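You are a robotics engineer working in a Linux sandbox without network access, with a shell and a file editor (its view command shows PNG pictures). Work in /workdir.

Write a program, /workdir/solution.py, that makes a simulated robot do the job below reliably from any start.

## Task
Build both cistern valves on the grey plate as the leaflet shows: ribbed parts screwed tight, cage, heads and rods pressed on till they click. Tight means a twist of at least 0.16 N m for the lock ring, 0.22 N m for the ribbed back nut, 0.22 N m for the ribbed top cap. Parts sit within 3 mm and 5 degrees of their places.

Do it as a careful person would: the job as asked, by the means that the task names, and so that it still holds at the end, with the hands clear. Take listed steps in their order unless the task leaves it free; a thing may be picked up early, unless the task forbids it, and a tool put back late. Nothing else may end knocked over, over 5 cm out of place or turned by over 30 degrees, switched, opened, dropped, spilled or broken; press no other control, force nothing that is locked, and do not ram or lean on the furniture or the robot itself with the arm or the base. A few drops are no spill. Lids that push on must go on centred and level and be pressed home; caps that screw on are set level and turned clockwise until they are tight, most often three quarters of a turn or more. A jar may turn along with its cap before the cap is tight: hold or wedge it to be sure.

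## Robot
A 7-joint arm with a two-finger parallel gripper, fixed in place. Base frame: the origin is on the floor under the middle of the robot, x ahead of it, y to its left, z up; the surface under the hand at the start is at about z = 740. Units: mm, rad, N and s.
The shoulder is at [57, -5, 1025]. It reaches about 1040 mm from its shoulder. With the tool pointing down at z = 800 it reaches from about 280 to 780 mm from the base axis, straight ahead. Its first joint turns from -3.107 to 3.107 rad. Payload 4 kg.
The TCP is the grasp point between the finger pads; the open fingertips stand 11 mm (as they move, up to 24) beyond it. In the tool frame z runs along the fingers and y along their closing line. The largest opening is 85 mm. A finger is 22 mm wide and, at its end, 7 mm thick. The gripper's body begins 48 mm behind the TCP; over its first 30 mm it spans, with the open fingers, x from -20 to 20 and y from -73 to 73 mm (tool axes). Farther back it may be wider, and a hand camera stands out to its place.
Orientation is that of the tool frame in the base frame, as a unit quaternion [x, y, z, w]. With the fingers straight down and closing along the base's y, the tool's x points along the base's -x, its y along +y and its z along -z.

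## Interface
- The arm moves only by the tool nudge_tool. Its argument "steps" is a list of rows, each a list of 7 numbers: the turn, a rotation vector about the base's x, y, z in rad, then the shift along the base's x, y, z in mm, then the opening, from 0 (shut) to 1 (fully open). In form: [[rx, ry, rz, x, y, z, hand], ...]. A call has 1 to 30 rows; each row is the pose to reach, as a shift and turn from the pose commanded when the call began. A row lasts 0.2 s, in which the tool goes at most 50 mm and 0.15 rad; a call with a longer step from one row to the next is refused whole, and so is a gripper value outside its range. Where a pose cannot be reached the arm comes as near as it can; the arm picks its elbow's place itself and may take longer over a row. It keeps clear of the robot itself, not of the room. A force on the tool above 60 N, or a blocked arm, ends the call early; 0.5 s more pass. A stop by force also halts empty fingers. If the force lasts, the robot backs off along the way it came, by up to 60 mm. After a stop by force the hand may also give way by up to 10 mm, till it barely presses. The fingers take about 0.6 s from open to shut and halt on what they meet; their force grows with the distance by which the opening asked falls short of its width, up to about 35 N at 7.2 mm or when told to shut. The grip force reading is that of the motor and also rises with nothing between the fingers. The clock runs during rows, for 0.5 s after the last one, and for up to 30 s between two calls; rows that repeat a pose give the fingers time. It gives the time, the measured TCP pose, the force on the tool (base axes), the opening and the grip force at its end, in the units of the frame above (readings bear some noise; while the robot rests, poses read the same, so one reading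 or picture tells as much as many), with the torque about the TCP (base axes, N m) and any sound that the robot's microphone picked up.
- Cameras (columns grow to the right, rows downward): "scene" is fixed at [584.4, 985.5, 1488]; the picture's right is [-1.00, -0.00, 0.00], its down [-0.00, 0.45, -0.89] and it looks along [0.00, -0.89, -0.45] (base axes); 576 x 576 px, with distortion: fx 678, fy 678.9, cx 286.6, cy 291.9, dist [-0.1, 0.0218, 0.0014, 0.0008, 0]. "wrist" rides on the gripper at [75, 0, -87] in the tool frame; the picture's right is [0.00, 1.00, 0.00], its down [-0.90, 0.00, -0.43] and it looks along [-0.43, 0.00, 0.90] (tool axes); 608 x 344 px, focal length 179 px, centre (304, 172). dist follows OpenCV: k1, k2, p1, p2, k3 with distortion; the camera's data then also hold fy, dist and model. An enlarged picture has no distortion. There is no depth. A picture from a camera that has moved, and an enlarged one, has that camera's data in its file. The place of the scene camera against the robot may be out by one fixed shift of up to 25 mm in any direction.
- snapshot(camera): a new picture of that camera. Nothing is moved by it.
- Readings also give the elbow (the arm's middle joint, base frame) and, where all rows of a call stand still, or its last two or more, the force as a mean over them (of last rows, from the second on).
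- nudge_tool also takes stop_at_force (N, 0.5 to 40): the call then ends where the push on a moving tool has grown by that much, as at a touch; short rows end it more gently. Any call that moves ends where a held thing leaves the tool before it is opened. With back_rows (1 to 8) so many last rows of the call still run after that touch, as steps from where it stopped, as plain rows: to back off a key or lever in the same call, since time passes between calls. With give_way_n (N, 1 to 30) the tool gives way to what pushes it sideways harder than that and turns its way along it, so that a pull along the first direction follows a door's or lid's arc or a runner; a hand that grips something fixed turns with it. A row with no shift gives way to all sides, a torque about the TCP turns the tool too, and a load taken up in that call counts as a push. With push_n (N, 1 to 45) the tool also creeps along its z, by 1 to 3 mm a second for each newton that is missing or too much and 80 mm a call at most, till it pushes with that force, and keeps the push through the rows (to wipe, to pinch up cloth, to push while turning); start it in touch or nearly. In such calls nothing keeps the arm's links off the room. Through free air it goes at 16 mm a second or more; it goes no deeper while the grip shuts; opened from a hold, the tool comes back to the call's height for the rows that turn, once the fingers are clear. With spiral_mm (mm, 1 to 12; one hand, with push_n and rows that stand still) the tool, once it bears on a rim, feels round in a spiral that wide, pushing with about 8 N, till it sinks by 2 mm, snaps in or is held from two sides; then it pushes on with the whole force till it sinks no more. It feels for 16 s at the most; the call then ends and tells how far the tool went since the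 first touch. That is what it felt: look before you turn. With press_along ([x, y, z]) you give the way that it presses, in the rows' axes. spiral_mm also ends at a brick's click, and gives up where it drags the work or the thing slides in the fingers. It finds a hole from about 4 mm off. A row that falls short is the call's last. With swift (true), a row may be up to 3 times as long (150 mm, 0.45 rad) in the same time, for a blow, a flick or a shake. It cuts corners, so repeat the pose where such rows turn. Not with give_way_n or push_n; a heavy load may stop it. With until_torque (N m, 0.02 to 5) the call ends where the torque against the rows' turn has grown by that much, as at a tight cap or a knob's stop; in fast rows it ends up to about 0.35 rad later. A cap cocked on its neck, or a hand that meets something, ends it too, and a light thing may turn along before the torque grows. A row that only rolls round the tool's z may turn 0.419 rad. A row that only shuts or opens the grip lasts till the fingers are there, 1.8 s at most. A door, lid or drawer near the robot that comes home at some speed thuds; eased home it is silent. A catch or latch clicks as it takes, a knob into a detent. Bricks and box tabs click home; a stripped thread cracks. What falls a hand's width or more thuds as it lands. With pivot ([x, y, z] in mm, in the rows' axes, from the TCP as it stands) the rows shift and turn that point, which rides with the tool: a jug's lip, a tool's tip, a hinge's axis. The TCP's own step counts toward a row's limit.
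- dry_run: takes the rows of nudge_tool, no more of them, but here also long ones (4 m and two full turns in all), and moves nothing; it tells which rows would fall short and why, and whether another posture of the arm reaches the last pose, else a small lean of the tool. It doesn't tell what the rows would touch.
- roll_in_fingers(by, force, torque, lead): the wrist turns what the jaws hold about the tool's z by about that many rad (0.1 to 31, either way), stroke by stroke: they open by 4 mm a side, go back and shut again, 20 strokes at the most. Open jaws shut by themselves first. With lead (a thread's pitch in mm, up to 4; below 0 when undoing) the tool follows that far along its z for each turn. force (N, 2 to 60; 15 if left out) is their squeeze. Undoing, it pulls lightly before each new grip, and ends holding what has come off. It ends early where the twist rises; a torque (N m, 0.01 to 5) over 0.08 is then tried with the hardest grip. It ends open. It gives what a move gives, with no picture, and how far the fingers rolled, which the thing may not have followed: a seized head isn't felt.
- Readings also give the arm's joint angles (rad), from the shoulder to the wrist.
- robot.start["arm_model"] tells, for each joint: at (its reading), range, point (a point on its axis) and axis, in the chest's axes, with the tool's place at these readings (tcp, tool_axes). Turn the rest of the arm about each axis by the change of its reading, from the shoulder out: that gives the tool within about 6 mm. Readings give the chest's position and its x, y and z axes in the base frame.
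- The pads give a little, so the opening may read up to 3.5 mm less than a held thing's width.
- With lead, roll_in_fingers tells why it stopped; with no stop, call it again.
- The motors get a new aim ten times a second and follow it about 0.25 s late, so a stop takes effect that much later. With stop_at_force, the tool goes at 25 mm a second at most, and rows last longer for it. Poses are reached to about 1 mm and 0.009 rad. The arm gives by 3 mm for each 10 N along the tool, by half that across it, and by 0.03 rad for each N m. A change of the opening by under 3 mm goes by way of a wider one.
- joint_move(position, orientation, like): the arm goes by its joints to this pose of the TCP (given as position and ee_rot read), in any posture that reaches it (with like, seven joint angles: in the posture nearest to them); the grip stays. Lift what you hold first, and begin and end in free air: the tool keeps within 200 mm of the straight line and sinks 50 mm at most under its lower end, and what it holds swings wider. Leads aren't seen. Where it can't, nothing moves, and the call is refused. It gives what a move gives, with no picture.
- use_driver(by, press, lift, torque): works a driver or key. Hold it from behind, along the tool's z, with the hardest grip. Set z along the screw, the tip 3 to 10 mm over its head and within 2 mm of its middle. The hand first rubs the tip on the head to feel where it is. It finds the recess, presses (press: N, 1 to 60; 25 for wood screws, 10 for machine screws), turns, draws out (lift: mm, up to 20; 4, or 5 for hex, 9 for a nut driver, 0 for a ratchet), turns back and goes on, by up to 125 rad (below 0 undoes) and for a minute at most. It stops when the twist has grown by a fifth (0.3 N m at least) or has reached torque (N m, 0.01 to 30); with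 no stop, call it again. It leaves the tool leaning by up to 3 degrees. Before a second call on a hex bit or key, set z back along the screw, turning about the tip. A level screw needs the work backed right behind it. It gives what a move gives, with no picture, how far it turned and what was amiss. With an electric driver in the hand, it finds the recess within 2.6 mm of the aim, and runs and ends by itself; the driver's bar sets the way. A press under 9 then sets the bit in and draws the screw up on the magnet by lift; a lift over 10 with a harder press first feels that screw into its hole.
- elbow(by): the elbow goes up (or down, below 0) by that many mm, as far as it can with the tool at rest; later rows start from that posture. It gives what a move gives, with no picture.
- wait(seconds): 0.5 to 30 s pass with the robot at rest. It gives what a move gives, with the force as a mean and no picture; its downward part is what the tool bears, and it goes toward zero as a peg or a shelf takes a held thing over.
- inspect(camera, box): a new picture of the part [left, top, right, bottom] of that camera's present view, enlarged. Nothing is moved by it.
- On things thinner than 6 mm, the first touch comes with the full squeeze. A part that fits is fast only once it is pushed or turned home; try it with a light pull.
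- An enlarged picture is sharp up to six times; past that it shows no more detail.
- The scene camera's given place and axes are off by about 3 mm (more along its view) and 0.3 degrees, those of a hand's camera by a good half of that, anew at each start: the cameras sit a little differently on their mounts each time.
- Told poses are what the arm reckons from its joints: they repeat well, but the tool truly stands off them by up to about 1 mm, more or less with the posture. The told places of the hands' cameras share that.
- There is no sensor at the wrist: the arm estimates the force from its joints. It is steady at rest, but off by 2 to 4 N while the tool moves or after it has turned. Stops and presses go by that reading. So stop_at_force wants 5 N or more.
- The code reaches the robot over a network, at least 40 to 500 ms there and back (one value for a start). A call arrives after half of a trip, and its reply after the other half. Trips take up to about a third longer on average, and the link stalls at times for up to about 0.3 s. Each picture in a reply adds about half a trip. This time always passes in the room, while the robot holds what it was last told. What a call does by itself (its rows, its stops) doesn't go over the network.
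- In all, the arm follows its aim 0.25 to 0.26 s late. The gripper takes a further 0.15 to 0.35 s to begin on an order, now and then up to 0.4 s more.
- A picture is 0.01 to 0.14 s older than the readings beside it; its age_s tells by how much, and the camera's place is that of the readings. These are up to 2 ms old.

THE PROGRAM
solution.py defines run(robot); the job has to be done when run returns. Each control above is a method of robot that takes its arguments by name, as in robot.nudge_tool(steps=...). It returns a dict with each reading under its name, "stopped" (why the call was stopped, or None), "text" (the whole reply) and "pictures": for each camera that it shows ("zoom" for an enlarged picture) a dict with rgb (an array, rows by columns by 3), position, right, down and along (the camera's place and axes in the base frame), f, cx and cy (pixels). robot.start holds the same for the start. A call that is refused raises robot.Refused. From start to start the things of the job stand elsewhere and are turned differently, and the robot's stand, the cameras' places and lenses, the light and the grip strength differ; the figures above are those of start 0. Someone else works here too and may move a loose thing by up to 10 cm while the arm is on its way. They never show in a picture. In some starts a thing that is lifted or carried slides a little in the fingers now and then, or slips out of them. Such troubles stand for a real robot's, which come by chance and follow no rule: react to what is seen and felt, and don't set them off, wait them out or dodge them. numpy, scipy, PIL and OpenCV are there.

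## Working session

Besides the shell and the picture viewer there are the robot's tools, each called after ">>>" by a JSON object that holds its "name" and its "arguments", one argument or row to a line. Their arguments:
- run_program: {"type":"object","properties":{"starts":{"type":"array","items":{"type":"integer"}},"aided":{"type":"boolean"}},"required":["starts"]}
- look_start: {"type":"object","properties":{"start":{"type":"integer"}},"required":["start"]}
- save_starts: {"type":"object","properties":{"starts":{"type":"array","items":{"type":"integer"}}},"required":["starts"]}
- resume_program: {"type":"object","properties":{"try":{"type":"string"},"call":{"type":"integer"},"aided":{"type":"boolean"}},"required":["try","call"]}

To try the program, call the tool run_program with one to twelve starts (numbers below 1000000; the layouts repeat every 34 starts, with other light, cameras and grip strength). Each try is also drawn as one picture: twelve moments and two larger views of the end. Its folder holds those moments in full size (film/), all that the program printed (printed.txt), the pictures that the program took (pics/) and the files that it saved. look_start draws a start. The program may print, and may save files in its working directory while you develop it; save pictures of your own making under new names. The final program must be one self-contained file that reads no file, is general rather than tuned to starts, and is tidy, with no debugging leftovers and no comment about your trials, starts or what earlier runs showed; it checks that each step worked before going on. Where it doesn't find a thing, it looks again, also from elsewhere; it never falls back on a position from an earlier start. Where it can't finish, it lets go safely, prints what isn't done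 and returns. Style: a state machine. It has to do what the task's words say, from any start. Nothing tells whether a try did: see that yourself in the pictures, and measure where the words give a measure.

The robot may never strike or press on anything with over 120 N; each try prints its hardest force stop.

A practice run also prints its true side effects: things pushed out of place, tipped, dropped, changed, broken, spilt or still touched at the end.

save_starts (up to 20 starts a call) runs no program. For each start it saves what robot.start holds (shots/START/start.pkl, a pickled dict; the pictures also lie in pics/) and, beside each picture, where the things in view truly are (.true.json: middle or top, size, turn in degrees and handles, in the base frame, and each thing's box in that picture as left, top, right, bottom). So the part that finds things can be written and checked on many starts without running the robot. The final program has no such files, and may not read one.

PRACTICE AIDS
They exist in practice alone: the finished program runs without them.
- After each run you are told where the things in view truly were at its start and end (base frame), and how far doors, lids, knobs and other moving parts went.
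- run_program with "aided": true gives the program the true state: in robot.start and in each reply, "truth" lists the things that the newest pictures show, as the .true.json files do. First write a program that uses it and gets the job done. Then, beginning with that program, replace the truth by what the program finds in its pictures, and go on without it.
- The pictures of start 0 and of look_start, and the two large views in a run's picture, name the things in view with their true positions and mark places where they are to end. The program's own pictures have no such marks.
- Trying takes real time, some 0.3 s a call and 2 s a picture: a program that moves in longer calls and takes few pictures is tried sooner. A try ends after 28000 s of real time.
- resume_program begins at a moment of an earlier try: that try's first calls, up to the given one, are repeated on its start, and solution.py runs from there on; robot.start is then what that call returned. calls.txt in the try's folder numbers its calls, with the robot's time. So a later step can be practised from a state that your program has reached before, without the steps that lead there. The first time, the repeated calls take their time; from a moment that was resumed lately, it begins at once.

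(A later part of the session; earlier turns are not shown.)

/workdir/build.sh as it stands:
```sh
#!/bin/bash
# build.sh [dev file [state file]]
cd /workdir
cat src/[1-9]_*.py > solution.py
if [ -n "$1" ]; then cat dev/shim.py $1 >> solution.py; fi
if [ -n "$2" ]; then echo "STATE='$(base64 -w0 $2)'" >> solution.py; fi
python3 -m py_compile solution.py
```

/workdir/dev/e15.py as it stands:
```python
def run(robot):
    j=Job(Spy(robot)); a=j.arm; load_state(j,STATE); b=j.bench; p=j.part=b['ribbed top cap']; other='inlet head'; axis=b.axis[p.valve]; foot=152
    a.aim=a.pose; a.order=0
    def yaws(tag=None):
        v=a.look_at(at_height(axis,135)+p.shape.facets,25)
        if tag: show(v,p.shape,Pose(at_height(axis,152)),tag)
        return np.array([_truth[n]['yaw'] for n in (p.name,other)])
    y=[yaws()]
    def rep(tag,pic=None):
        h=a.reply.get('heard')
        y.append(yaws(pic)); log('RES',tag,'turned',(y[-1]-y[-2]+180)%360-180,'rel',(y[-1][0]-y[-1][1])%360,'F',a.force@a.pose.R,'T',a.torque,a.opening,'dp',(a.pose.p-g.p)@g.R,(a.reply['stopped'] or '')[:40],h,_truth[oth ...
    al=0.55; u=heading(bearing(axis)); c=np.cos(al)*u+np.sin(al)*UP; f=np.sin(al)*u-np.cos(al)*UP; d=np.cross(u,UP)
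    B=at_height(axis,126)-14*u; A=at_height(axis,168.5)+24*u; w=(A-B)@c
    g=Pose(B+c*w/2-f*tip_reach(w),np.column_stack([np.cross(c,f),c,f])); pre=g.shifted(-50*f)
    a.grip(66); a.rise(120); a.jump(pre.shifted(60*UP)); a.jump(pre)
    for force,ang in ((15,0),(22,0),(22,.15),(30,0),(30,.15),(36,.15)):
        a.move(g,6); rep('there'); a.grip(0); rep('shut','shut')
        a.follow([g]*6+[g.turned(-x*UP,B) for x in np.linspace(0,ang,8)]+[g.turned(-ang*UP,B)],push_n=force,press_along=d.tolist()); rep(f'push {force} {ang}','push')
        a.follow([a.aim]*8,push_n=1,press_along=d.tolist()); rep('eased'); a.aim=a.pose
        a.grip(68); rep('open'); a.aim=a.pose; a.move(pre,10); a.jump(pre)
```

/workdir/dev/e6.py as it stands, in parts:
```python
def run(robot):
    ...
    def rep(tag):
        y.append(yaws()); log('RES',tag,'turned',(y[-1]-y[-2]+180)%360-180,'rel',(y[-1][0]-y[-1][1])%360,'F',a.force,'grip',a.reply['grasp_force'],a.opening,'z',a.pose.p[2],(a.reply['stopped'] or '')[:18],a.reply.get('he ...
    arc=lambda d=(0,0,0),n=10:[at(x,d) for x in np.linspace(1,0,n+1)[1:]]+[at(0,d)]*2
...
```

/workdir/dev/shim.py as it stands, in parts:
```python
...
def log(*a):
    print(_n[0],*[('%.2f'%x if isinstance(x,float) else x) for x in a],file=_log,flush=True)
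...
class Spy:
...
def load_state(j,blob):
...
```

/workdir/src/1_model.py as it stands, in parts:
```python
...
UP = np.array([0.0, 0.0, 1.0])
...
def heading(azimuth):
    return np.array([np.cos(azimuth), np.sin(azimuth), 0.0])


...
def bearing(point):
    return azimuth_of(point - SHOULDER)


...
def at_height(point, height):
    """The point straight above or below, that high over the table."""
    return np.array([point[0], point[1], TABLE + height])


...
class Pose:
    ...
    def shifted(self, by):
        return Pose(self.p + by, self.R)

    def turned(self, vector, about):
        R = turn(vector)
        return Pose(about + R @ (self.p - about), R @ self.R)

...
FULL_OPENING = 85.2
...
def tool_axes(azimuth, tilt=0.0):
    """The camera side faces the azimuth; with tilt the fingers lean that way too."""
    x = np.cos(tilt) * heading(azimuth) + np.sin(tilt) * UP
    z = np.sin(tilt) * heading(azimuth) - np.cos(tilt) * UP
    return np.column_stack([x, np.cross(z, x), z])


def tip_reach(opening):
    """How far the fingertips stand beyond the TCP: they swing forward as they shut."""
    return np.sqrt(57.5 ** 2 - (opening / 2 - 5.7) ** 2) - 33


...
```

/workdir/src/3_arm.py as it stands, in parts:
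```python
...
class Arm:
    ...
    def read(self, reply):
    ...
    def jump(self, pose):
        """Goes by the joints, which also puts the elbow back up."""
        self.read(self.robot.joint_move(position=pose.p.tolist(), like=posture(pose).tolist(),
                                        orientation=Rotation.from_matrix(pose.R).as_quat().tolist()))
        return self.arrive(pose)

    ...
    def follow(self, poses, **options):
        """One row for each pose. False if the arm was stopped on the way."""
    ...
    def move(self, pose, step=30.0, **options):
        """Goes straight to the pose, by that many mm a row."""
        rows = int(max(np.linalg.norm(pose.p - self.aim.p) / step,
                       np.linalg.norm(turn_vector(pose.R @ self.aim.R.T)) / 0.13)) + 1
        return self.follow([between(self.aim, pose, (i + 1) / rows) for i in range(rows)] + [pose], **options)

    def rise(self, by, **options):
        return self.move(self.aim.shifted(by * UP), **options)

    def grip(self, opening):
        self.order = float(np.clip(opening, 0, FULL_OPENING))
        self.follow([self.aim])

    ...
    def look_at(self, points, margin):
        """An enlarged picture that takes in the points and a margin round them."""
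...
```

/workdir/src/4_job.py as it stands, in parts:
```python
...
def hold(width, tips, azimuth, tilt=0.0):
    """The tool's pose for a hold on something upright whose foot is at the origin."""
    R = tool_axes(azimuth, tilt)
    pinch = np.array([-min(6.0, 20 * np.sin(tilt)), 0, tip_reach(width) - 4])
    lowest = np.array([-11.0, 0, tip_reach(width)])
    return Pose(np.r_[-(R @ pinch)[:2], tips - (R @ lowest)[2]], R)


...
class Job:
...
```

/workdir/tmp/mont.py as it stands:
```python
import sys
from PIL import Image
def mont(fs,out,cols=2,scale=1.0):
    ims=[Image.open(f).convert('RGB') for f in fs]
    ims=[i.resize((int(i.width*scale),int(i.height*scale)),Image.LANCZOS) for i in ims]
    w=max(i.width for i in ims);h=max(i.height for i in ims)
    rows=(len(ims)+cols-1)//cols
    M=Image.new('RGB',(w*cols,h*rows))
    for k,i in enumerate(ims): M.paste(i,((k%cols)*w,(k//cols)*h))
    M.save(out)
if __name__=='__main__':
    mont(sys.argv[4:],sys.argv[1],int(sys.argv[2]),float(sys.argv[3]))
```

```bash
cd /workdir && R=$(ls -d runs/* | tail -1); grep -h "RES" $R/log.txt | sed 's/  */ /g;s/turned .-0. -0.. //' | cut -c1-200; python3 tmp/mont.py tmp/a.png 4 0.6 $(ls $R/v*.jpg | sed -n '1,2p;9,10p')
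```

```text
78 RES there turned [0. 0.] rel 215.00 F [-1.77 0.13 1.13] T [ 0.29 -0.45 0.01] 65.90 dp [-0.38 -0.3 0.36] None 1 [491.0, -357.0, 901.0]
80 RES shut turned [1. 1.] rel 215.00 F [-2.55 -1.44 -6.16] T [ 0.66 -0.18 0.05] 48.40 dp [ 0.01 -0.27 -4.78] None 6 [488.0, -355.0, 900.0]
82 RES push 15 0 turned [2. 2.] rel 215.00 F [12.92 -1.21 -9.02] T [ 1.08 -0.33 0.03] 48.00 dp [-2.24 -0.45 -4.89] None 7 [487.0, -357.0, 900.0]
84 RES eased turned [ 0. -1.] rel 216.00 F [ 3.95 -1.87 -9.71] T [ 0.86 -0.23 0.1 ] 48.00 dp [-1.88 -0.43 -5. ] None 7 [487.0, -356.0, 900.0]
86 RES open turned [0. 1.] rel 215.00 F [-2.55 0.48 0.94] T [ 0.37 -0.36 0.03] 67.90 dp [-2.1 -0.39 -4.97] None 3 [490.0, -357.0, 901.0]
90 RES there turned [0. 0.] rel 215.00 F [-1.82 -0.45 -1.1 ] T [ 0.16 -0.51 0.14] 67.90 dp [ 0.22 -0.56 0.08] None 3 [490.0, -357.0, 901.0]
92 RES shut turned [0. 0.] rel 215.00 F [-2.12 -1.72 -6.97] T [ 0.36 -0.24 0.12] 48.40 dp [-0.33 -0.93 -3.9 ] None 6 [488.0, -355.0, 900.0]
94 RES push 22 0 turned [2. 2.] rel 215.00 F [18.64 -0.6 -8.76] T [ 1.07 -0.18 0.09] 48.00 dp [-2.86 -0.38 -4.03] None 8 [487.0, -357.0, 900.0]
96 RES eased turned [-1. -1.] rel 215.00 F [ 5.63 -0.31 -9.42] T [0.64 0.04 0.19] 48.00 dp [-1.97 -0.73 -4.12] None 7 [487.0, -357.0, 900.0]
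98 RES open turned [0. 0.] rel 215.00 F [-1.16 1.87 -0.13] T [ 0.45 -0.35 0.16] 67.90 dp [-2.11 -0.74 -4.13] None 3 [490.0, -357.0, 901.0]
102 RES there turned [0. 0.] rel 215.00 F [-2.59 0.6 -0.33] T [ 0.5 -0.57 0.21] 67.90 dp [-0.38 -0.25 0.28] None 3 [490.0, -357.0, 901.0]
104 RES shut turned [0. 1.] rel 214.00 F [-2.97 -0.92 -5.99] T [ 0.67 -0.37 0.16] 48.40 dp [-0.28 -0.75 -3.78] None 6 [488.0, -355.0, 900.0]
106 RES push 22 0.15 turned [-4. -2.] rel 212.00 F [ 20.78 -4.36 -10.01] T [ 0.94 -0.28 0.32] 48.40 dp [-4.06 -0.57 -3.79] None 8 [486.0, -358.0, 900.0]
108 RES eased turned [-1. -1.] rel 212.00 F [ 4.58 -2.05 -9.23] T [ 0.54 -0.02 0.29] 48.40 dp [-3.04 -0.7 -4.22] None 8 [487.0, -357.0, 900.0]
110 RES open turned [0. 0.] rel 212.00 F [-0.98 1.24 0.19] T [ 0.47 -0.61 0.11] 67.90 dp [-2.9 -0.69 -4.21] None 3 [490.0, -357.0, 901.0]
114 RES there turned [0. 0.] rel 212.00 F [-1.89 0.38 1.63] T [ 0.24 -0.48 0.1 ] 67.90 dp [-0.78 -0.31 -0.23] None 3 [490.0, -357.0, 901.0]
116 RES shut turned [1. 1.] rel 212.00 F [-1.72 -1.15 -4.62] T [ 0.71 -0.39 0.05] 48.40 dp [ 0.16 -0.9 -3.99] None 6 [488.0, -355.0, 900.0]
118 RES push 30 0 turned [4. 3.] rel 213.00 F [24.37 -0.77 -6.38] T [ 1.15 -0.46 -0.13] 48.00 dp [-4.15 -0.3 -3.86] None 8 [486.0, -358.0, 900.0]
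120 RES eased turned [-2. -1.] rel 212.00 F [ 7.1 -1.15 -7.62] T [ 0.52 -0.11 0.12] 48.00 dp [-3.06 -0.46 -4.07] None 7 [487.0, -357.0, 900.0]
122 RES open turned [0. 0.] rel 212.00 F [-1.03 -0.13 0.88] T [ 0.23 -0.55 0.06] 67.90 dp [-3.06 -0.46 -4.07] None 3 [490.0, -357.0, 901.0]
126 RES there turned [0. 0.] rel 212.00 F [-2.94 1.19 0.26] T [ 0.34 -0.37 0.24] 67.90 dp [ 0.2 -0.22 0.06] None 3 [490.0, -357.0, 901.0]
128 RES shut turned [1. 0.] rel 213.00 F [-2.13 -0.5 -6.05] T [ 0.75 -0.04 0.13] 48.40 dp [ 0.28 -0.7 -3.75] None 6 [488.0, -355.0, 900.0]
130 RES push 30 0.15 turned [-2. -1.] rel 212.00 F [ 28.16 -4.53 -10.3 ] T [ 1.06 -0.22 0.36] 48.40 dp [-8.21 -0.7 -4.46] None 9 [486.0, -358.0, 900.0]
132 RES eased turned [-2. -2.] rel 212.00 F [ 5.82 -3.01 -9.24] T [ 0.56 -0.05 0.35] 48.40 dp [-7.46 -0.96 -4.73] None 8 [487.0, -357.0, 900.0]
134 RES open turned [-1. 0.] rel 211.00 F [-1.48 0.79 1.42] T [ 0.42 -0.51 0.15] 67.90 dp [-7.25 -1. -4.76] None 3 [490.0, -357.0, 901.0]
138 RES there turned [0. 0.] rel 211.00 F [-3.37 0.39 -0.01] T [ 0.36 -0.63 0.13] 67.90 dp [ 0.45 -0.22 0.65] None 3 [490.0, -357.0, 901.0]
140 RES shut turned [2. 1.] rel 212.00 F [-2.89 -1.39 -6. ] T [ 0.75 -0.49 0.14] 48.40 dp [ 0.87 -0.74 -4.13] None 6 [488.0, -355.0, 900.0]
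142 RES push 36 0.15 turned [2. 3.] rel 211.00 F [-2.28 0.46 0.51] T [ 0.38 -0.69 0.16] 13.70 dp [-42.45 0.5 -0.32] stopped in row 12: the held thing left t None 2 [491.0, -359.0, 901.0]
144 RES eased turned [0. 0.] rel 211.00 F [-2.04 0.62 1.03] T [ 0.28 -0.53 0.13] 0.00 dp [-52.21 -0.07 -0.32] None 2 [491.0, -359.0, 901.0]
146 RES open turned [0. 0.] rel 211.00 F [-2.22 0.85 0.84] T [ 0.4 -0.42 0.14] 67.90 dp [-52.22 0.05 -0.24] None 2 [491.0, -359.0, 901.0]
```

View /workdir/tmp/a.png

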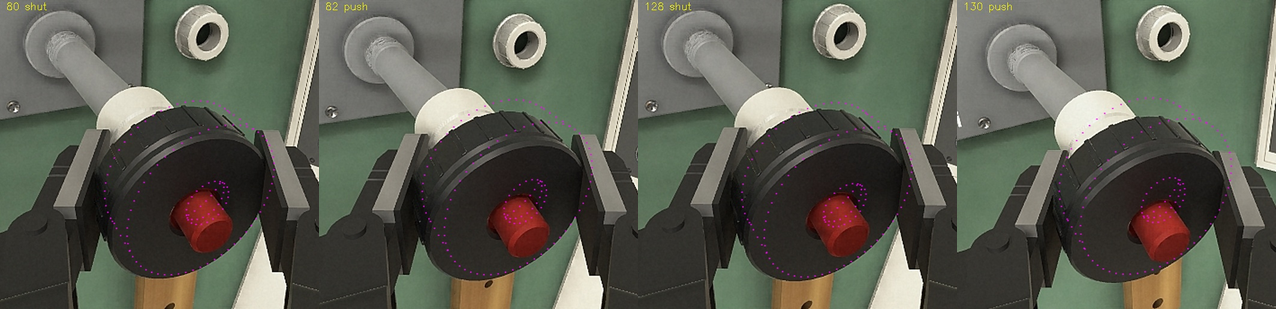

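```bash
cd /workdir && cat > dev/e16.py <<'E'
def run(robot):
    j=Job(Spy(robot)); a=j.arm; load_state(j,STATE); b=j.bench; p=j.part=b['ribbed top cap']; other='inlet head'; axis=b.axis[p.valve]; foot=152
    a.aim=a.pose; a.order=0
    at=lambda an,d=(0,0,0): hold(p.width,0,bearing(axis)+an).shifted(at_height(axis,foot)+d)
    def yaws():
        a.look_at(at_height(axis,foot)+p.shape.facets,14); return np.array([_truth[n]['yaw'] for n in (p.name,other)])
    y=[yaws()]
    def rep(tag):
        h=a.reply.get('heard')
        y.append(yaws()); log('RES',tag,'turned',(y[-1]-y[-2]+180)%360-180,'rel',(y[-1][0]-y[-1][1])%360,'F',a.force,'T',a.torque,a.opening,'dp',a.pose.p-at(0).p,(a.reply['stopped'] or '')[:40],h,_truth[other]['tilt'],_truth[p.name]['centre'])
    a.grip(64); a.rise(80); a.jump(at(.4,80*UP))
    for f in (6,10,10,14,14,18,18,22,22,26,26):
        a.jump(at(.4,40*UP)); a.move(at(.4),10); a.grip(0); d=heading(bearing(axis)+np.pi/2)
        a.follow([at(.4)]*12+[at(0),at(-.4),at(-.4)],push_n=f,press_along=d.tolist()); rep(f'side {f}')
        a.follow([a.aim]*8,push_n=1,press_along=d.tolist()); a.aim=a.pose; a.grip(66); rep('   free'); a.aim=a.pose; a.rise(40)
E
./build.sh dev/e16.py runs/010_start40/state0069.gz
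```

```text
(no output)
```

>>> {"name": "resume_program", "arguments": {
  "try": "010_start40",
  "call": 155,
  "aided": true
}}

```text
start 40: the program ran to its end; ended at 504 s after 105 calls; force stops 0; side effects: none; picture: runs/024_start40/film.png
truly, at the start (base frame, mm): flush seal middle [739.0, -167.0, 747.0], turned -125.0 degrees; overflow pipe middle [672.0, -351.0, 807.0], turned 99.0 degrees; weight ring middle [431.0, -180.0, 746.0], turned -45.0 degrees; yellow float middle [462.0, -250.0, 758.0], turned -168.0 degrees; rubber washer middle [289.0, -399.0, 744.0], turned 148.0 degrees; blue float middle [199.0, -672.0, 764.0], turned 131.0 degrees; inlet filter middle [142.0, -433.0, 758.0], turned -177.0 degrees; diaphragm plug middle [350.0, -304.0, 751.0], turned 51.0 degrees; valve cage middle [562.0, -177.0, 796.0], turned -151.0 degrees; lock ring middle [759.0, 30.0, 749.0], turned 72.0 degrees; rod head middle [599.0, 28.0, 758.0], turned 44.0 degrees; green push rod middle [292.0, -257.0, 768.0], turned 76.0 degrees; orange push rod middle [325.0, -447.0, 768.0], turned -92.0 degrees; ribbed back nut middle [563.0, -434.0, 748.0], turned -166.0 degrees; inlet head middle [384.0, -460.0, 764.0], turned 157.0 degrees; ribbed top cap middle [300.0, -570.0, 748.0], turned -35.0 degrees
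truly, at the end (base frame, mm): flush seal middle [739.0, -167.0, 747.0], turned -125.0 degrees; overflow pipe middle [672.0, -351.0, 807.0], turned 99.0 degrees; weight ring middle [431.0, -180.0, 746.0], turned -45.0 degrees; yellow float middle [462.0, -250.0, 758.0], turned -168.0 degrees; rubber washer middle [289.0, -399.0, 744.0], turned 148.0 degrees; blue float middle [199.0, -672.0, 764.0], turned 131.0 degrees; inlet filter middle [142.0, -433.0, 758.0], turned -177.0 degrees; diaphragm plug middle [491.0, -355.0, 907.0], turned -79.0 degrees; valve cage middle [562.0, -177.0, 796.0], turned -151.0 degrees; lock ring middle [759.0, 30.0, 749.0], turned 72.0 degrees; rod head middle [599.0, 28.0, 758.0], turned 44.0 degrees; green push rod middle [292.0, -257.0, 768.0], turned 76.0 degrees; orange push rod middle [325.0, -447.0, 768.0], turned -92.0 degrees; ribbed back nut middle [563.0, -434.0, 748.0], turned -166.0 degrees; inlet head middle [492.0, -356.0, 882.0], turned 40.0 degrees; ribbed top cap middle [492.0, -356.0, 901.0], turned -108.0 degrees
```

```bash
cd /workdir && R=$(ls -d runs/* | tail -1); grep -h "RES" $R/log.txt | sed 's/  */ /g;s/turned .-0. -0.. //' | cut -c1-200
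```

```text
80 RES side 6 turned [-46. -46.] rel 215.00 F [-4.5 -5.1 -1.1] T [ 0.31 -0.22 -0.05] 47.60 dp [0.48 0.8 0.19] None 0 [491.0, -357.0, 901.0]
83 RES free turned [0. 0.] rel 215.00 F [-0.59 -0.32 -1.56] T [ 0.38 -0.37 -0.01] 66.30 dp [-0.22 -0.3 0.29] None 1 [491.0, -357.0, 901.0]
89 RES side 10 turned [-45. -45.] rel 215.00 F [-5.4 -8.1 -1.1] T [ 0. -0.07 0.02] 47.60 dp [0.58 0.9 0.19] None 1 [491.0, -356.0, 901.0]
92 RES free turned [0. 0.] rel 215.00 F [ 0.47 -0.58 -0.7 ] T [ 0.3 -0.22 -0.03] 65.50 dp [-0.32 -1. -0.01] None 1 [491.0, -357.0, 901.0]
98 RES side 10 turned [-46. -46.] rel 215.00 F [-4.8 -8. -1.3] T [ 0.23 -0.01 0.01] 47.20 dp [0.78 1.3 0.19] None 1 [491.0, -356.0, 901.0]
101 RES free turned [1. 0.] rel 216.00 F [ 0.57 -0.96 -1.26] T [ 0.46 -0.36 -0.05] 66.30 dp [-0.12 -0. -0.11] None 1 [491.0, -357.0, 901.0]
107 RES side 14 turned [-45. -44.] rel 215.00 F [ -8. -10.5 0.4] T [ 0.06 0.13 -0.12] 47.60 dp [1.68 2.2 0.49] None 3 [492.0, -356.0, 901.0]
110 RES free turned [1. 1.] rel 215.00 F [-0.26 -1.31 -0.47] T [ 0.31 -0.41 -0.17] 65.50 dp [ 0.68 0.9 -0.21] None 1 [492.0, -356.0, 901.0]
116 RES side 14 turned [-47. -47.] rel 215.00 F [ -8.6 -10.6 -0.1] T [0.23 0.17 0.02] 47.20 dp [0.98 2.3 0.59] None 2 [492.0, -356.0, 901.0]
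119 RES free turned [0. 0.] rel 215.00 F [-0.3 -1.42 -1.02] T [ 0.45 -0.22 -0.09] 66.30 dp [ 0.08 0.3 -0.61] None 1 [491.0, -357.0, 901.0]
125 RES side 18 turned [-37. -37.] rel 215.00 F [ -8.2 -19. -0.9] T [-0.36 -0.06 0.07] 46.80 dp [ 3.38 -0.2 1.39] None 3 [493.0, -355.0, 901.0]
128 RES free turned [0. 0.] rel 215.00 F [-0.59 -1.66 -1.49] T [ 0.31 -0.4 -0.05] 65.90 dp [ 2.18 -1.3 1.49] None 2 [492.0, -356.0, 901.0]
134 RES side 18 turned [-46. -46.] rel 215.00 F [-11. -14.6 -0.5] T [-0.02 0.13 0.01] 48.00 dp [1.98 2.3 0.59] None 3 [493.0, -355.0, 901.0]
137 RES free turned [0. 0.] rel 215.00 F [ 0.21 -1.86 0.51] T [ 0.43 -0.19 -0.1 ] 65.90 dp [ 0.18 0.5 -0.21] None 1 [492.0, -356.0, 901.0]
143 RES side 22 turned [-45. -44.] rel 214.00 F [-11.7 -19.2 0.6] T [-0.38 0.34 -0.08] 46.40 dp [2.88 1.9 0.69] None 3 [494.0, -356.0, 901.0]
146 RES free turned [1. 1.] rel 214.00 F [ 0.39 -2.43 0.02] T [ 0.45 -0.46 -0.06] 65.50 dp [-0.12 0.4 -0.31] None 1 [492.0, -357.0, 901.0]
152 RES side 22 turned [-46. -46.] rel 214.00 F [-13.4 -16.8 -0.1] T [-0.21 0.3 0.06] 48.00 dp [2.48 3.5 0.79] None 4 [493.0, -355.0, 901.0]
155 RES free turned [0. 0.] rel 214.00 F [-0.41 -0.68 -0.36] T [ 0.13 -0.25 0.01] 65.90 dp [ 0.58 1.1 -0.41] None 2 [492.0, -356.0, 901.0]
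161 RES side 26 turned [-44. -43.] rel 213.00 F [-16.1 -21.3 -0.6] T [-0.42 0.13 0.08] 46.40 dp [2.98 2.2 1.29] None 4 [494.0, -356.0, 901.0]
164 RES free turned [1. 1.] rel 213.00 F [ 0.87 -2.6 -0.31] T [ 0.25 -0.16 -0.05] 65.50 dp [0.58 1.3 0.19] None 2 [492.0, -357.0, 901.0]
170 RES side 26 turned [-31. -30.] rel 212.00 F [-11.5 -26.9 0.9] T [-0.37 0.19 0.36] 46.80 dp [ 4.58 -0. 2.19] None 6 [493.0, -353.0, 901.0]
173 RES free turned [1. 1.] rel 212.00 F [ 0.7 -2.17 -1.3 ] T [ 0.41 -0.4 0.02] 65.50 dp [ 2.68 -1.5 1.99] None 2 [492.0, -356.0, 901.0]
```

```bash
cd /workdir
cat > dev/e17.py <<'E'
def run(robot):
    j=Job(Spy(robot)); a=j.arm; load_state(j,STATE); b=j.bench; p=j.part=b['ribbed top cap']; other='inlet head'; axis=b.axis[p.valve]; foot=152
    a.aim=a.pose; a.order=0
    at=lambda an,d=(0,0,0): hold(p.width,0,bearing(axis)+an).shifted(at_height(axis,foot)+d)
    def yaws():
        a.look_at(at_height(axis,foot)+p.shape.facets,14); return np.array([_truth[n]['yaw'] for n in (p.name,other)])
    y=[yaws()]
    def rep(tag):
        h=a.reply.get('heard')
        y.append(yaws()); log('RES',tag,'turned',(y[-1]-y[-2]+180)%360-180,'rel',(y[-1][0]-y[-1][1])%360,'F',a.force@at(0).R,'T',a.torque@at(0).R,a.opening,'dp',(a.pose.p-at(0).p)@at(0).R,(a.reply['stopped'] or '')[:40],h,_truth[other]['tilt'],_truth[p.name]['centre'])
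    a.grip(64); a.rise(80); a.jump(at(.3,80*UP))
    for f,tl in ((10,.12),(16,.12),(16,.16),(22,.14),(22,.18),(28,.16),(28,.2),(34,.2),(40,.2)):
        a.jump(at(.3,40*UP)); a.move(at(.3),10); a.grip(0); d=heading(bearing(axis)+np.pi/2)
        T=lambda an,s=1: at(an).turned(s*tl*np.cross(UP,d),at_height(axis,140))
        a.follow([T(.3,s) for s in np.linspace(0,1,8)]+[T(.3)]*6+[T(x) for x in np.linspace(.3,-.3,12)]+[T(-.3)],push_n=f,press_along=d.tolist()); rep(f'side {f} {tl}')
        a.follow([T(-.3,s) for s in np.linspace(1,0,8)]+[T(-.3,0)]*3,push_n=1,press_along=d.tolist()); a.aim=a.pose; a.grip(66); rep('   free'); a.aim=a.pose; a.rise(40)
E
./build.sh dev/e17.py runs/010_start40/state0069.gz
```

```text
(no output)
```

>>> {"name": "resume_program", "arguments": {
  "try": "010_start40",
  "call": 155,
  "aided": true
}}

```text
start 40: the program ran to its end; ended at 489 s after 87 calls; force stops 0; side effects: none; picture: runs/025_start40/film.png
truly, at the start (base frame, mm): flush seal middle [739.0, -167.0, 747.0], turned -125.0 degrees; overflow pipe middle [672.0, -351.0, 807.0], turned 99.0 degrees; weight ring middle [431.0, -180.0, 746.0], turned -45.0 degrees; yellow float middle [462.0, -250.0, 758.0], turned -168.0 degrees; rubber washer middle [289.0, -399.0, 744.0], turned 148.0 degrees; blue float middle [199.0, -672.0, 764.0], turned 131.0 degrees; inlet filter middle [142.0, -433.0, 758.0], turned -177.0 degrees; diaphragm plug middle [350.0, -304.0, 751.0], turned 51.0 degrees; valve cage middle [562.0, -177.0, 796.0], turned -151.0 degrees; lock ring middle [759.0, 30.0, 749.0], turned 72.0 degrees; rod head middle [599.0, 28.0, 758.0], turned 44.0 degrees; green push rod middle [292.0, -257.0, 768.0], turned 76.0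 degrees; orange push rod middle [325.0, -447.0, 768.0], turned -92.0 degrees; ribbed back nut middle [563.0, -434.0, 748.0], turned -166.0 degrees; inlet head middle [384.0, -460.0, 764.0], turned 157.0 degrees; ribbed top cap middle [300.0, -570.0, 748.0], turned -35.0 degrees
truly, at the end (base frame, mm): flush seal middle [739.0, -167.0, 747.0], turned -125.0 degrees; overflow pipe middle [672.0, -351.0, 807.0], turned 99.0 degrees; weight ring middle [431.0, -180.0, 746.0], turned -45.0 degrees; yellow float middle [462.0, -250.0, 758.0], turned -168.0 degrees; rubber washer middle [289.0, -399.0, 744.0], turned 148.0 degrees; blue float middle [199.0, -672.0, 764.0], turned 131.0 degrees; inlet filter middle [142.0, -433.0, 758.0], turned -177.0 degrees; diaphragm plug middle [490.0, -356.0, 910.0], turned -152.0 degrees; valve cage middle [562.0, -177.0, 796.0], turned -151.0 degrees; lock ring middle [759.0, 30.0, 749.0], turned 72.0 degrees; rod head middle [599.0, 28.0, 758.0], turned 44.0 degrees; green push rod middle [292.0, -257.0, 768.0], turned 76.0 degrees; orange push rod middle [325.0, -447.0, 768.0], turned -92.0 degrees; ribbed back nut middle [563.0, -434.0, 748.0], turned -166.0 degrees; inlet head middle [491.0, -357.0, 886.0], turned -29.0 degrees; ribbed top cap middle [490.0, -356.0, 904.0], turned 168.0 degrees
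```

```bash
cd /workdir && R=$(ls -d runs/* | tail -1); grep -h "RES" $R/log.txt | sed 's/  */ /g;s/turned .-0. -0.. //' | cut -c1-200
```

```text
80 RES side 10 0.12 turned [-34. -27.] rel 208.00 F [0.59 9.64 0.2 ] T [ 0.49 0.1 -0.28] 48.00 dp [ 0.7 -6.03 -0.39] None 6 [494.0, -355.0, 901.0]
83 RES free turned [1. 0.] rel 209.00 F [1.08 1.14 2.05] T [ 0.61 0.06 -0.03] 65.90 dp [-0.18 1.06 -0.09] None 1 [491.0, -358.0, 901.0]
89 RES side 16 0.12 turned [-35. -34.] rel 208.00 F [ 1.92 15.16 0.3 ] T [ 0.34 0. -0.06] 48.00 dp [ 0.29 -6.21 -0.09] None 6 [494.0, -354.0, 901.0]
92 RES free turned [0. 0.] rel 208.00 F [2.12 0.26 0.87] T [ 0.53 -0.14 -0.08] 65.50 dp [0.09 1.23 0.61] None 1 [491.0, -358.0, 901.0]
98 RES side 16 0.16 turned [-35. -30.] rel 203.00 F [ 2.87 14.9 0.8 ] T [ 0.75 0.16 -0.09] 47.20 dp [ 0.61 -6.61 -0.09] None 7 [495.0, -355.0, 901.0]
101 RES free turned [-1. -1.] rel 203.00 F [1.83 0.95 1.47] T [ 0.59 0.07 -0.02] 65.90 dp [-0.19 -0.36 -0.39] None 1 [491.0, -357.0, 901.0]
107 RES side 22 0.14 turned [-32. -31.] rel 202.00 F [ 2.25 22.3 1.3 ] T [ 0.7 0.06 -0.21] 46.80 dp [ 1.26 -6.76 -0.79] None 7 [495.0, -354.0, 901.0]
110 RES free turned [0. 0.] rel 202.00 F [1.49 1.86 1.17] T [ 0.52 0.18 -0.07] 65.50 dp [0.21 0.74 0.21] None 1 [491.0, -358.0, 902.0]
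116 RES side 22 0.18 turned [-29. -29.] rel 202.00 F [ 3.23 22.39 0.2 ] T [ 0.48 -0.08 -0.4 ] 47.20 dp [ 1.59 -7.93 -0.09] None 8 [495.0, -353.0, 902.0]
119 RES free turned [0. 1.] rel 201.00 F [2.26 1.8 0.8 ] T [ 0.57 -0. 0.18] 65.90 dp [-0.7 0.59 0.01] None 2 [490.0, -357.0, 902.0]
125 RES side 28 0.16 turned [-30. -29.] rel 200.00 F [ 5.17 27.54 1. ] T [ 0.12 -0.09 -0.23] 46.80 dp [ 2.21 -7.81 0.01] None 9 [495.0, -352.0, 902.0]
128 RES free turned [0. 0.] rel 200.00 F [1.6 1.88 0.65] T [ 0.68 -0.09 0.03] 65.50 dp [0.35 0.76 0.31] None 2 [490.0, -357.0, 903.0]
134 RES side 28 0.2 turned [-1. 0.] rel 199.00 F [ 5.59 28.36 0.2 ] T [ 0.66 -0.27 -0.62] 46.80 dp [ 1.85 -9.19 -0.09] None 11 [495.0, -351.0, 902.0]
137 RES free turned [0. 0.] rel 199.00 F [2.31 1.91 0.41] T [0.56 0.04 0.05] 65.50 dp [-0.3 1.55 0.01] None 3 [489.0, -357.0, 903.0]
143 RES side 34 0.2 turned [0. 1.] rel 198.00 F [ 6.38 34.33 0.1 ] T [ 0.3 -0.04 -0.78] 46.80 dp [ 2.69 -9.89 -0.49] None 12 [496.0, -351.0, 902.0]
146 RES free turned [0. 0.] rel 198.00 F [1.64 1.91 0.93] T [0.31 0.07 0.1 ] 65.50 dp [-0.56 0.6 0.21] None 2 [490.0, -357.0, 904.0]
152 RES side 40 0.2 turned [0. 1.] rel 197.00 F [2.36 5.19 0.6 ] T [ 1.14 -0.06 -0.29] 46.80 dp [ 4.15 -10.32 -1.89] stopped in row 27: the arm was blocked; None 12 [496.0, -351.0, 903.0]
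155 RES free turned [-1. -1.] rel 197.00 F [1.62 0.27 0.44] T [ 0.29 -0.1 0.02] 65.50 dp [ 2.23 1.14 -3.09] None 2 [490.0, -356.0, 904.0]
```

```bash
cd /workdir
cat > dev/e18.py <<'E'
def run(robot):
    j=Job(Spy(robot)); a=j.arm; load_state(j,STATE); b=j.bench; p=j.part=b['lock ring']; other='valve cage'; axis=b.axis[p.valve]
    a.aim=a.pose; a.order=36
    def yaws():
        a.look_at(at_height(axis,122)+p.shape.facets,14); return np.array([_truth[n]['yaw'] for n in (p.name,other)])
    y=[yaws()]; snapped=[False]
    def rep(tag,look=False):
        h=a.reply.get('heard')
        if h: snapped[0]=h.endswith('snap')
        y.append(yaws() if look else y[-1]); log('RES',tag,'turned',(y[-1]-y[-2]+180)%360-180,'rel',(y[-1][0]-y[-1][1])%360,'F',a.force,'Tz',a.torque[2],a.opening,'p',a.pose.p-at_height(axis,tip_reach(52)),(a.reply['stopped'] or '')[:18],h); return h
    at=lambda an,h: Pose(at_height(axis,h+tip_reach(52)),tool_axes(bearing(axis)+an))
    a.jump(at(.2,148))
    def resnap():
        a.grip(70); a.move(at(.2,106),5); a.grip(0)
        for k in range(5):
            if a.reply.get('heard'): snapped[0]=True; break
            a.rise(-1)
        a.grip(70); rep(f'resnap {k}'); a.move(at(.2,122),5)
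    def close(to,rows):
        a.read(a.robot.nudge_tool(steps=[[0]*6+[float(w/FULL_OPENING)] for w in np.r_[np.linspace(a.order,to,rows),to,to,to]])); a.order=to
    for mode in 'AAABBBBCCCC':
        if not snapped[0]: resnap()
        log('RES ---',mode)
        if mode=='A':
            a.move(at(.2,122)); a.grip(55); a.move(at(.2,109),2); rep('ledge'); a.grip(0); rep('shut'); h=109
        else:
            a.move(at(.2,122)); a.grip(58); close(49 if mode=='B' else 47,12); rep('shut'); log('RES grip',a.reply['grasp_force']); h=121.5
        a.follow([at(x,h) for x in np.linspace(.2,-.15,8)]+[at(-.15,h)]); rep('twist',True)
        a.grip(56); rep('open'); a.move(at(-.15,122)); a.grip(66); a.move(at(.2,122)); rep('back')
E
./build.sh dev/e18.py runs/010_start74/state0036.gz
```

```text
(no output)
```

>>> {"name": "resume_program", "arguments": {
  "try": "021_start74",
  "call": 78,
  "aided": true
}}

```text
start 74: the program ran to its end; ended at 428 s after 149 calls; force stops 0; side effects: none; picture: runs/026_start74/film.png
truly, at the start (base frame, mm): flush seal middle [739.0, -167.0, 747.0], turned -125.0 degrees; overflow pipe middle [672.0, -351.0, 807.0], turned 99.0 degrees; weight ring middle [431.0, -180.0, 746.0], turned -45.0 degrees; yellow float middle [462.0, -250.0, 758.0], turned -168.0 degrees; rubber washer middle [289.0, -399.0, 744.0], turned 148.0 degrees; blue float middle [199.0, -672.0, 764.0], turned 131.0 degrees; inlet filter middle [142.0, -433.0, 758.0], turned -177.0 degrees; diaphragm plug middle [350.0, -304.0, 751.0], turned 51.0 degrees; valve cage middle [562.0, -178.0, 796.0], turned -151.0 degrees; lock ring middle [759.0, 29.0, 749.0], turned 72.0 degrees; rod head middle [599.0, 28.0, 758.0],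 turned 44.0 degrees; green push rod middle [292.0, -257.0, 768.0], turned 76.0 degrees; orange push rod middle [325.0, -447.0, 768.0], turned -92.0 degrees; ribbed back nut middle [563.0, -434.0, 748.0], turned -166.0 degrees; inlet head middle [384.0, -460.0, 764.0], turned 157.0 degrees; ribbed top cap middle [300.0, -570.0, 748.0], turned -35.0 degrees
truly, at the end (base frame, mm): flush seal middle [739.0, -167.0, 747.0], turned -125.0 degrees; overflow pipe middle [672.0, -351.0, 807.0], turned 99.0 degrees; weight ring middle [431.0, -180.0, 746.0], turned -45.0 degrees; yellow float middle [462.0, -250.0, 758.0], turned -168.0 degrees; rubber washer middle [289.0, -399.0, 744.0], turned 148.0 degrees; blue float middle [199.0, -672.0, 764.0], turned 131.0 degrees; inlet filter middle [142.0, -433.0, 758.0], turned -177.0 degrees; diaphragm plug middle [350.0, -304.0, 751.0], turned 51.0 degrees; valve cage middle [565.0, -283.0, 820.0], turned 57.0 degrees; lock ring middle [565.0, -283.0, 870.0], turned -103.0 degrees; rod head middle [599.0, 28.0, 758.0], turned 44.0 degrees; green push rod middle [292.0, -257.0, 768.0], turned 76.0 degrees; orange push rod middle [325.0, -447.0, 768.0], turned -92.0 degrees; ribbed back nut middle [563.0, -434.0, 748.0], turned -166.0 degrees; inlet head middle [384.0, -460.0, 764.0], turned 157.0 degrees; ribbed top cap middle [300.0, -570.0, 748.0], turned -35.0 degrees
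```

```bash
cd /workdir && R=$(ls -d runs/* | tail -1); grep -h "RES" $R/log.txt | grep -v "\(back\|open\) .*None" | sed 's/  */ /g;s/turned .0. 0.. //' | cut -c1-200
```

```text
46 RES resnap 2 rel 211.00 F [-0.32 -0.77 0.3 ] Tz -0.06 70.40 p [ -0.49 0.18 105.7 ] None
47 RES --- A
50 RES ledge rel 211.00 F [-0.8 0.3 2. ] Tz -0.03 55.70 p [ 0.01 -0.02 110.7 ] None
51 RES shut rel 211.00 F [-1.98 -0.45 4.18] Tz -0.07 51.50 p [ -0.19 -0.52 111.8 ] pop
53 RES twist turned [-20. -20.] rel 211.00 F [-0.7 -0.1 5. ] Tz 0.08 51.50 p [ 0.61 -0.12 111.9 ] None
63 RES resnap 2 rel 211.00 F [-0.22 0.73 -0.75] Tz -0.02 69.90 p [ -0.59 -0.12 106.3 ] None
64 RES --- A
67 RES ledge rel 211.00 F [-0.8 0. 3.8] Tz 0.00 55.70 p [ -0.19 -0.12 110.5 ] None
68 RES shut rel 211.00 F [0.1 0.13 4.52] Tz 0.01 51.50 p [ 0.01 -0.12 111.9 ] None
70 RES twist turned [-17. -7.] rel 201.00 F [-2.8 1. 4.7] Tz 0.19 51.30 p [ -0.09 0.28 112. ] None
74 RES --- A
77 RES ledge rel 201.00 F [-1.7 2.4 3.6] Tz -0.10 55.20 p [ 0.21 0.38 110.6 ] None
78 RES shut rel 201.00 F [-1.76 1.19 4.21] Tz 0.04 50.80 p [ 0.41 -0.12 111.8 ] pop
80 RES twist turned [-20. -20.] rel 201.00 F [-1.1 -0.2 4.9] Tz -0.04 50.80 p [ 0.41 -0.32 111.8 ] None
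88 RES resnap 0 rel 201.00 F [-0.45 0.72 -0.03] Tz -0.13 69.70 p [ -0.29 -0.02 106. ] None
89 RES --- B
92 RES shut rel 201.00 F [-1.21 0.5 -1.32] Tz 0.06 52.00 p [ -0.49 0.18 121.9 ] pop
92 RES grip 8.20
94 RES twist turned [-20. -20.] rel 201.00 F [-0.3 0.9 -0.5] Tz -0.05 52.00 p [ -0.19 -0.12 121.9 ] None
102 RES resnap 0 rel 201.00 F [-0.04 0.32 -0.2 ] Tz -0.05 70.40 p [ -0.39 -0.02 106.6 ] None
103 RES --- B
106 RES shut rel 201.00 F [-0.64 -0.34 -1.09] Tz -0.08 51.30 p [ 0.01 0.28 122. ] pop
106 RES grip 5.60
108 RES twist turned [-20. -20.] rel 201.00 F [ 0.3 1.1 -0.3] Tz 0.03 51.30 p [ -0.49 -0.02 121.7 ] None
118 RES resnap 2 rel 201.00 F [-0.73 0.52 1.02] Tz -0.02 70.40 p [ -0.09 -0.02 106.5 ] None
119 RES --- B
122 RES shut rel 201.00 F [-0.45 0.48 -1.1 ] Tz -0.01 51.30 p [ 0.11 -0.22 121.5 ] None
122 RES grip 3.60
124 RES twist turned [-2. -1.] rel 200.00 F [-0.1 1.3 -0.5] Tz 0.01 51.50 p [ 0.21 -0.22 121.5 ] None
128 RES --- B
131 RES shut rel 200.00 F [-0.9 0.41 -0.96] Tz 0.01 50.80 p [ 0.01 -0.22 121.9 ] None
131 RES grip 4.80
133 RES twist turned [-3. -3.] rel 200.00 F [-0.2 0.4 -0.7] Tz 0.21 51.50 p [ 0.11 -0.12 121.6 ] None
137 RES --- C
140 RES shut rel 200.00 F [-1.55 0.93 -1.13] Tz 0.00 50.40 p [ 0.11 -0.22 122.1 ] None
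140 RES grip 8.00
142 RES twist turned [-5. -5.] rel 200.00 F [0.1 1.5 0.2] Tz -0.11 52.00 p [ 0.01 0.08 121.9 ] pop
150 RES resnap 0 rel 200.00 F [-2.59 1.25 1.37] Tz -0.07 69.70 p [ 0.41 0.28 105.6 ] None
151 RES --- C
154 RES shut rel 200.00 F [-0.6 2.42 -0.84] Tz -0.02 51.30 p [ -0.49 0.08 122. ] None
154 RES grip 10.40
156 RES twist turned [-4. -5.] rel 201.00 F [ 0. 1.1 -1.3] Tz 0.14 52.00 p [ 0.11 0.28 121.6 ] None
160 RES --- C
163 RES shut rel 201.00 F [-0.7 1.15 0.57] Tz -0.13 51.50 p [ -0.09 0.18 121.7 ] None
163 RES grip 13.90
165 RES twist turned [-13. -13.] rel 201.00 F [0.4 2.1 2.8] Tz -0.04 50.40 p [ -0.09 0.48 121.8 ] pop
175 RES resnap 2 rel 201.00 F [-0.12 -0.3 0.16] Tz -0.10 70.40 p [ -1.09 0.18 106.1 ] None
176 RES --- C
179 RES shut rel 201.00 F [-0.53 0.22 -0.33] Tz -0.02 51.50 p [ -0.39 -0.02 122. ] None
179 RES grip 12.60
181 RES twist turned [-18. -17.] rel 200.00 F [-0.1 0.8 -1.2] Tz -0.09 51.50 p [ -0.09 -0.12 121.9 ] pop
```

```bash
cd /workdir
tmp/L 010_start6 19 36 | cut -c1-200; tmp/L 010_start108 52 64 | cut -c1-200; tmp/L 008 1 24 | cut -c1-160 | head -30
```

```text
19 cal [ 0.69 -0.95  1.93] [-0.13 -0.03 -0.02] [ 565.39 -283.34  740.  ] [ 491.31 -357.59  740.  ] 104.89 {flush:array([ 565.36,-283.34, 740.  ]),fill:array([ 491.26,-357.61, 740.  ])} [0.7,0.74,0.69,
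19 ===== rubber washer
19 grasp 0.00 (50,(np.float64(2.6645352591003757e-15),np.float64(0.0),30.0))
20   > joint {} [288.8,-400.1,816.2] F [2.0,0.5,1.7] T [0.08,0.22,0.05] w 85.20 q3,6,7 [0,0.72,0.0] t 57.10  
21   > nudge {n:1,last:[0,0,0,0,0,0,0.59]} [288.9,-400.1,816.2] F [1.81,0.3,1.29] T [0.12,0.2,0.04] w 49.90 q3,6,7 [0,0.73,0.0] t 58.90  
22 locate [ 288.62 -398.83  740.  ] [-0.05  1.13  0.  ] 0.73
23   > nudge {n:4,last:[0,0,0,-0.05,1.13,-37.0,0.59]} [288.6,-398.8,779.2] F [2.3,-1.6,1.5] T [0.19,0.37,-0.01] w 49.90 q3,6,7 [0.01,0.63,0.0] t 61.30  
24   > nudge {saf:8,n:4,last:[0,0,0,0,0,-14.3,0.59]} [288.9,-398.6,765.1] F [-1.3,1.7,-1.2] T [-0.2,-0.25,0.07] w 49.90 q3,6,7 [0.01,0.59,0.0] t 63.10  
25   > nudge {n:1,last:[0,0,0,0,0,0,0.0]} [288.9,-398.7,765.3] F [-1.63,1.49,-1.04] T [-0.18,-0.31,0.06] w 33.10 q3,6,7 [0.01,0.59,0.0] t 65.40  
26   > nudge {n:4,last:[0,0,0,0,0,25.0,0.0]} [288.4,-399.0,790.8] F [-0.4,0.1,-0.5] T [0.02,-0.18,-0.03] w 33.10 q3,6,7 [0.01,0.66,0.01] t 67.10  
27   > nudge {n:5,last:[0,0,0,0,0,110,0.0]} [288.5,-398.6,900.6] F [-0.9,2.0,-0.4] T [-0.26,-0.27,-0.02] w 33.10 q3,6,7 [0.02,0.95,0.01] t 69.10  
28   > nudge {n:2,last:[0,0,0,0,0,0,0.0]} [288.5,-398.5,900.7] F [-1.19,1.9,-0.63] T [-0.24,-0.26,0.01] w 33.10 q3,6,7 [0.02,0.95,0.01] t 70.40  
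28 place 10.06 4.98
29   > joint {} [491.5,-357.4,925.3] F [-0.6,0.9,-0.5] T [-0.03,-0.18,-0.04] w 33.10 q3,6,7 [-0,1.2,0.06] t 72.70  
30 held [-0.22 -0.24 -0.  ] 0.65 free [-0.79 -0.18  0.46] [-0.87 -2.6   0.18] 0.69
31   > nudge {n:4,last:[-0,0,0,0.04,-0.32,-17.0,0.0]} [491.5,-357.6,908.1] F [1.0,0.2,0.9] T [0.05,-0.02,-0.02] w 33.10 q3,6,7 [-0,1.15,0.06] t 75.10  
32   > nudge {saf:7,n:27,last:[0,0,0,0,0,-76.1,0.0]} [491.6,-357.9,832.2] F [-1.1,0.2,-0.6] T [0.05,-0.01,0.06] w 33.10 q3,6,7 [0,0.97,0.06] t 81.50  
32 insert foot 66.90 entry 135 home 20
33   > nudge {n:1,last:[0,0,0,0,0,0,0.54]} [491.6,-357.9,832.2] F [-1.37,0.17,-0.91] T [0.08,-0.09,0.05] w 46.00 q3,6,7 [0,0.97,0.06] t 83.00  
34   > nudge {n:8,last:[0,0,0,0,0,102.8,0.54]} [491.7,-357.8,935.2] F [-1.6,1.3,-2.0] T [-0.27,-0.19,0.04] w 46.00 q3,6,7 [0.01,1.22,0.06] t 85.50  
35 truth ([491.0,-358.0,764.0],foot,20,yaw,176.0,tilt,0,{})
35 ===== ribbed back nut
35 grasp 0.00 (50,(np.float64(2.6645352591003757e-15),np.float64(0.0),30.0))
36   > joint {} [563.4,-435.3,822.8] F [-2.0,2.4,-1.1] T [-0.32,-0.19,0.15] w 46.00 q3,6,7 [0.04,1.25,0.02] t 90.60  
52   > nudge {n:6,last:[0,0,0,0,0,70,0.58]} [490.7,-357.5,956.6] F [0.2,-1.1,-3.6] T [0.16,-0.07,0.02] w 49.70 q3,6,7 [0.01,1.28,0.01] t 96.70  
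53 truth ([492.0,-357.0,882.0],foot,117.0,yaw,173.0,tilt,1,{})
53 ===== diaphragm plug
53 grasp 0.00 (28,(np.float64(2.6645352591003757e-15),np.float64(0.0),30.0))
54   > joint {} [350.7,-305.2,932.7] F [0.5,-1.4,-1.2] T [0.19,0.06,0.07] w 49.70 q3,6,7 [0.04,0.99,0.03] t 101.10  
55   > nudge {n:7,last:[0,0,0,0,0,-100,0.58]} [350.8,-304.9,832.5] F [1.6,-0.6,-2.5] T [0.09,0.18,0.01] w 49.70 q3,6,7 [0.02,0.69,0.03] t 103.10  
56   > nudge {n:1,last:[0,0,0,0,0,0,0.33]} [350.8,-304.9,832.6] F [1.24,-0.79,-2.73] T [0.14,0.13,0.01] w 28.30 q3,6,7 [0.02,0.69,0.03] t 104.30  
57 locate [ 349.17 -303.94  740.  ] [-1.64  1.02  0.  ] 0.75
58   > nudge {n:4,last:[0,0,0,-1.64,1.02,-37.0,0.33]} [348.8,-303.7,795.2] F [-0.3,-0.9,-1.0] T [0.19,-0.04,0.09] w 28.30 q3,6,7 [0.02,0.59,0.03] t 105.80  
59   > nudge {saf:8,n:5,last:[0,0,0,0,0,-18.0,0.33]} [348.8,-303.9,777.5] F [-2.0,0.4,-0.5] T [-0.18,-0.39,-0.05] w 28.30 q3,6,7 [0.02,0.54,0.04] t 107.40  
60   > nudge {n:1,last:[0,0,0,0,0,0,0.0]} [348.8,-303.9,777.5] F [-2.21,0.37,-0.28] T [-0.16,-0.41,-0.08] w 0.00 q3,6,7 [0.02,0.54,0.04] t 108.80  
61   > nudge {n:4,last:[0,0,0,0,0,25.0,0.0]} [349.3,-304.1,802.8] F [-1.3,0,-2.1] T [-0.13,-0.26,-0.07] w 0.00 q3,6,7 [0.02,0.61,0.03] t 110.20  
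62   > nudge {n:5,last:[0,0,0,0,0,110,0.0]} [349.6,-303.4,912.9] F [-0.3,0.8,-2.6] T [-0.28,-0.12,-0.07] w 0.00 q3,6,7 [0.04,0.93,0.03] t 111.70  
63   > nudge {n:2,last:[0,0,0,0,0,0,0.0]} [349.4,-303.5,912.5] F [-0.37,0.92,-2.55] T [-0.19,-0.08,-0.1] w 0.00 q3,6,7 [0.04,0.93,0.03] t 112.70  
64   > nudge {n:1,last:[0,0,0,0,0,0,0.7]} [349.4,-303.4,912.5] F [-0.05,1.1,-2.52] T [-0.23,-0.06,-0.13] w 60.50 q3,6,7 [0.04,0.93,0.03] t 114.10  
64 grasp 0.00 (28,(np.float64(2.6645352591003757e-15),np.float64(0.0),30.0))
2   > wait {seconds:0.5} [276.5,-367.9,1066.7] F [0.44,-0.3,0.04] T [0.05,0.05,-0.04] w 85.20 q3,6,7 [0,1.4,-2.1] t 1.90  
3   > joint {} [429.7,-420.4,1099.8] F [2.5,-1.3,1.5] T [0.12,0.21,-0.05] w 85.20 q3,6,7 [-0.01,1.25,0.0] t 9.20  
5   > joint {} [559.8,-252.4,1100.1] F [2.0,-0.7,0.0] T [0.21,0.14,-0.04] w 85.20 q3,6,7 [0,1.25,-0.0] t 12.00  
7   > joint {} [617.6,-49.3,1100.5] F [2.5,-1.0,-0.3] T [0.09,0.18,-0.04] w 85.20 q3,6,7 [0,1.24,0.01] t 15.00  
9   > joint {} [596.7,161.8,1100.5] F [3.0,0.6,1.3] T [0.02,0.31,-0.04] w 85.20 q3,6,7 [-0.01,1.24,-0.0] t 17.80  
11   > joint {} [443.1,114.7,1100.2] F [3.0,-0.5,1.0] T [0.14,0.38,-0.13] w 85.20 q3,6,7 [-0.02,1.44,0.0] t 20.30  
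13   > joint {} [458.0,-36.1,1099.8] F [2.1,-1.6,0.9] T [0.33,0.17,0.05] w 85.20 q3,6,7 [0.01,1.45,0.01] t 23.10  
15   > joint {} [416.8,-180.8,1099.6] F [2.3,-0.4,1.9] T [0.25,0.33,-0.04] w 85.20 q3,6,7 [0.01,1.45,0.01] t 26.00  
17   > joint {} [324.2,-300.7,1099.6] F [1.9,-0.1,1.3] T [0.11,0.25,0.05] w 85.20 q3,6,7 [-0.01,1.45,0.01] t 29.00  
19   > joint {} [247.6,-528.0,1099.7] F [1.3,-0.3,0.6] T [0.03,0.02,-0.04] w 85.20 q3,6,7 [0.02,1.25,0.01] t 31.90  
21   > joint {} [38.0,-560,1099.6] F [1.7,-0.7,2.0] T [0.36,0.37,0.08] w 85.20 q3,6,7 [0.02,1.24,0.01] t 34.80  
23   > joint {} [45.3,-399.3,1100.0] F [2.0,-1.6,0.5] T [0.24,0.24,-0.25] w 85.20 q3,6,7 [0.05,1.44,0.01] t 37.20  
```

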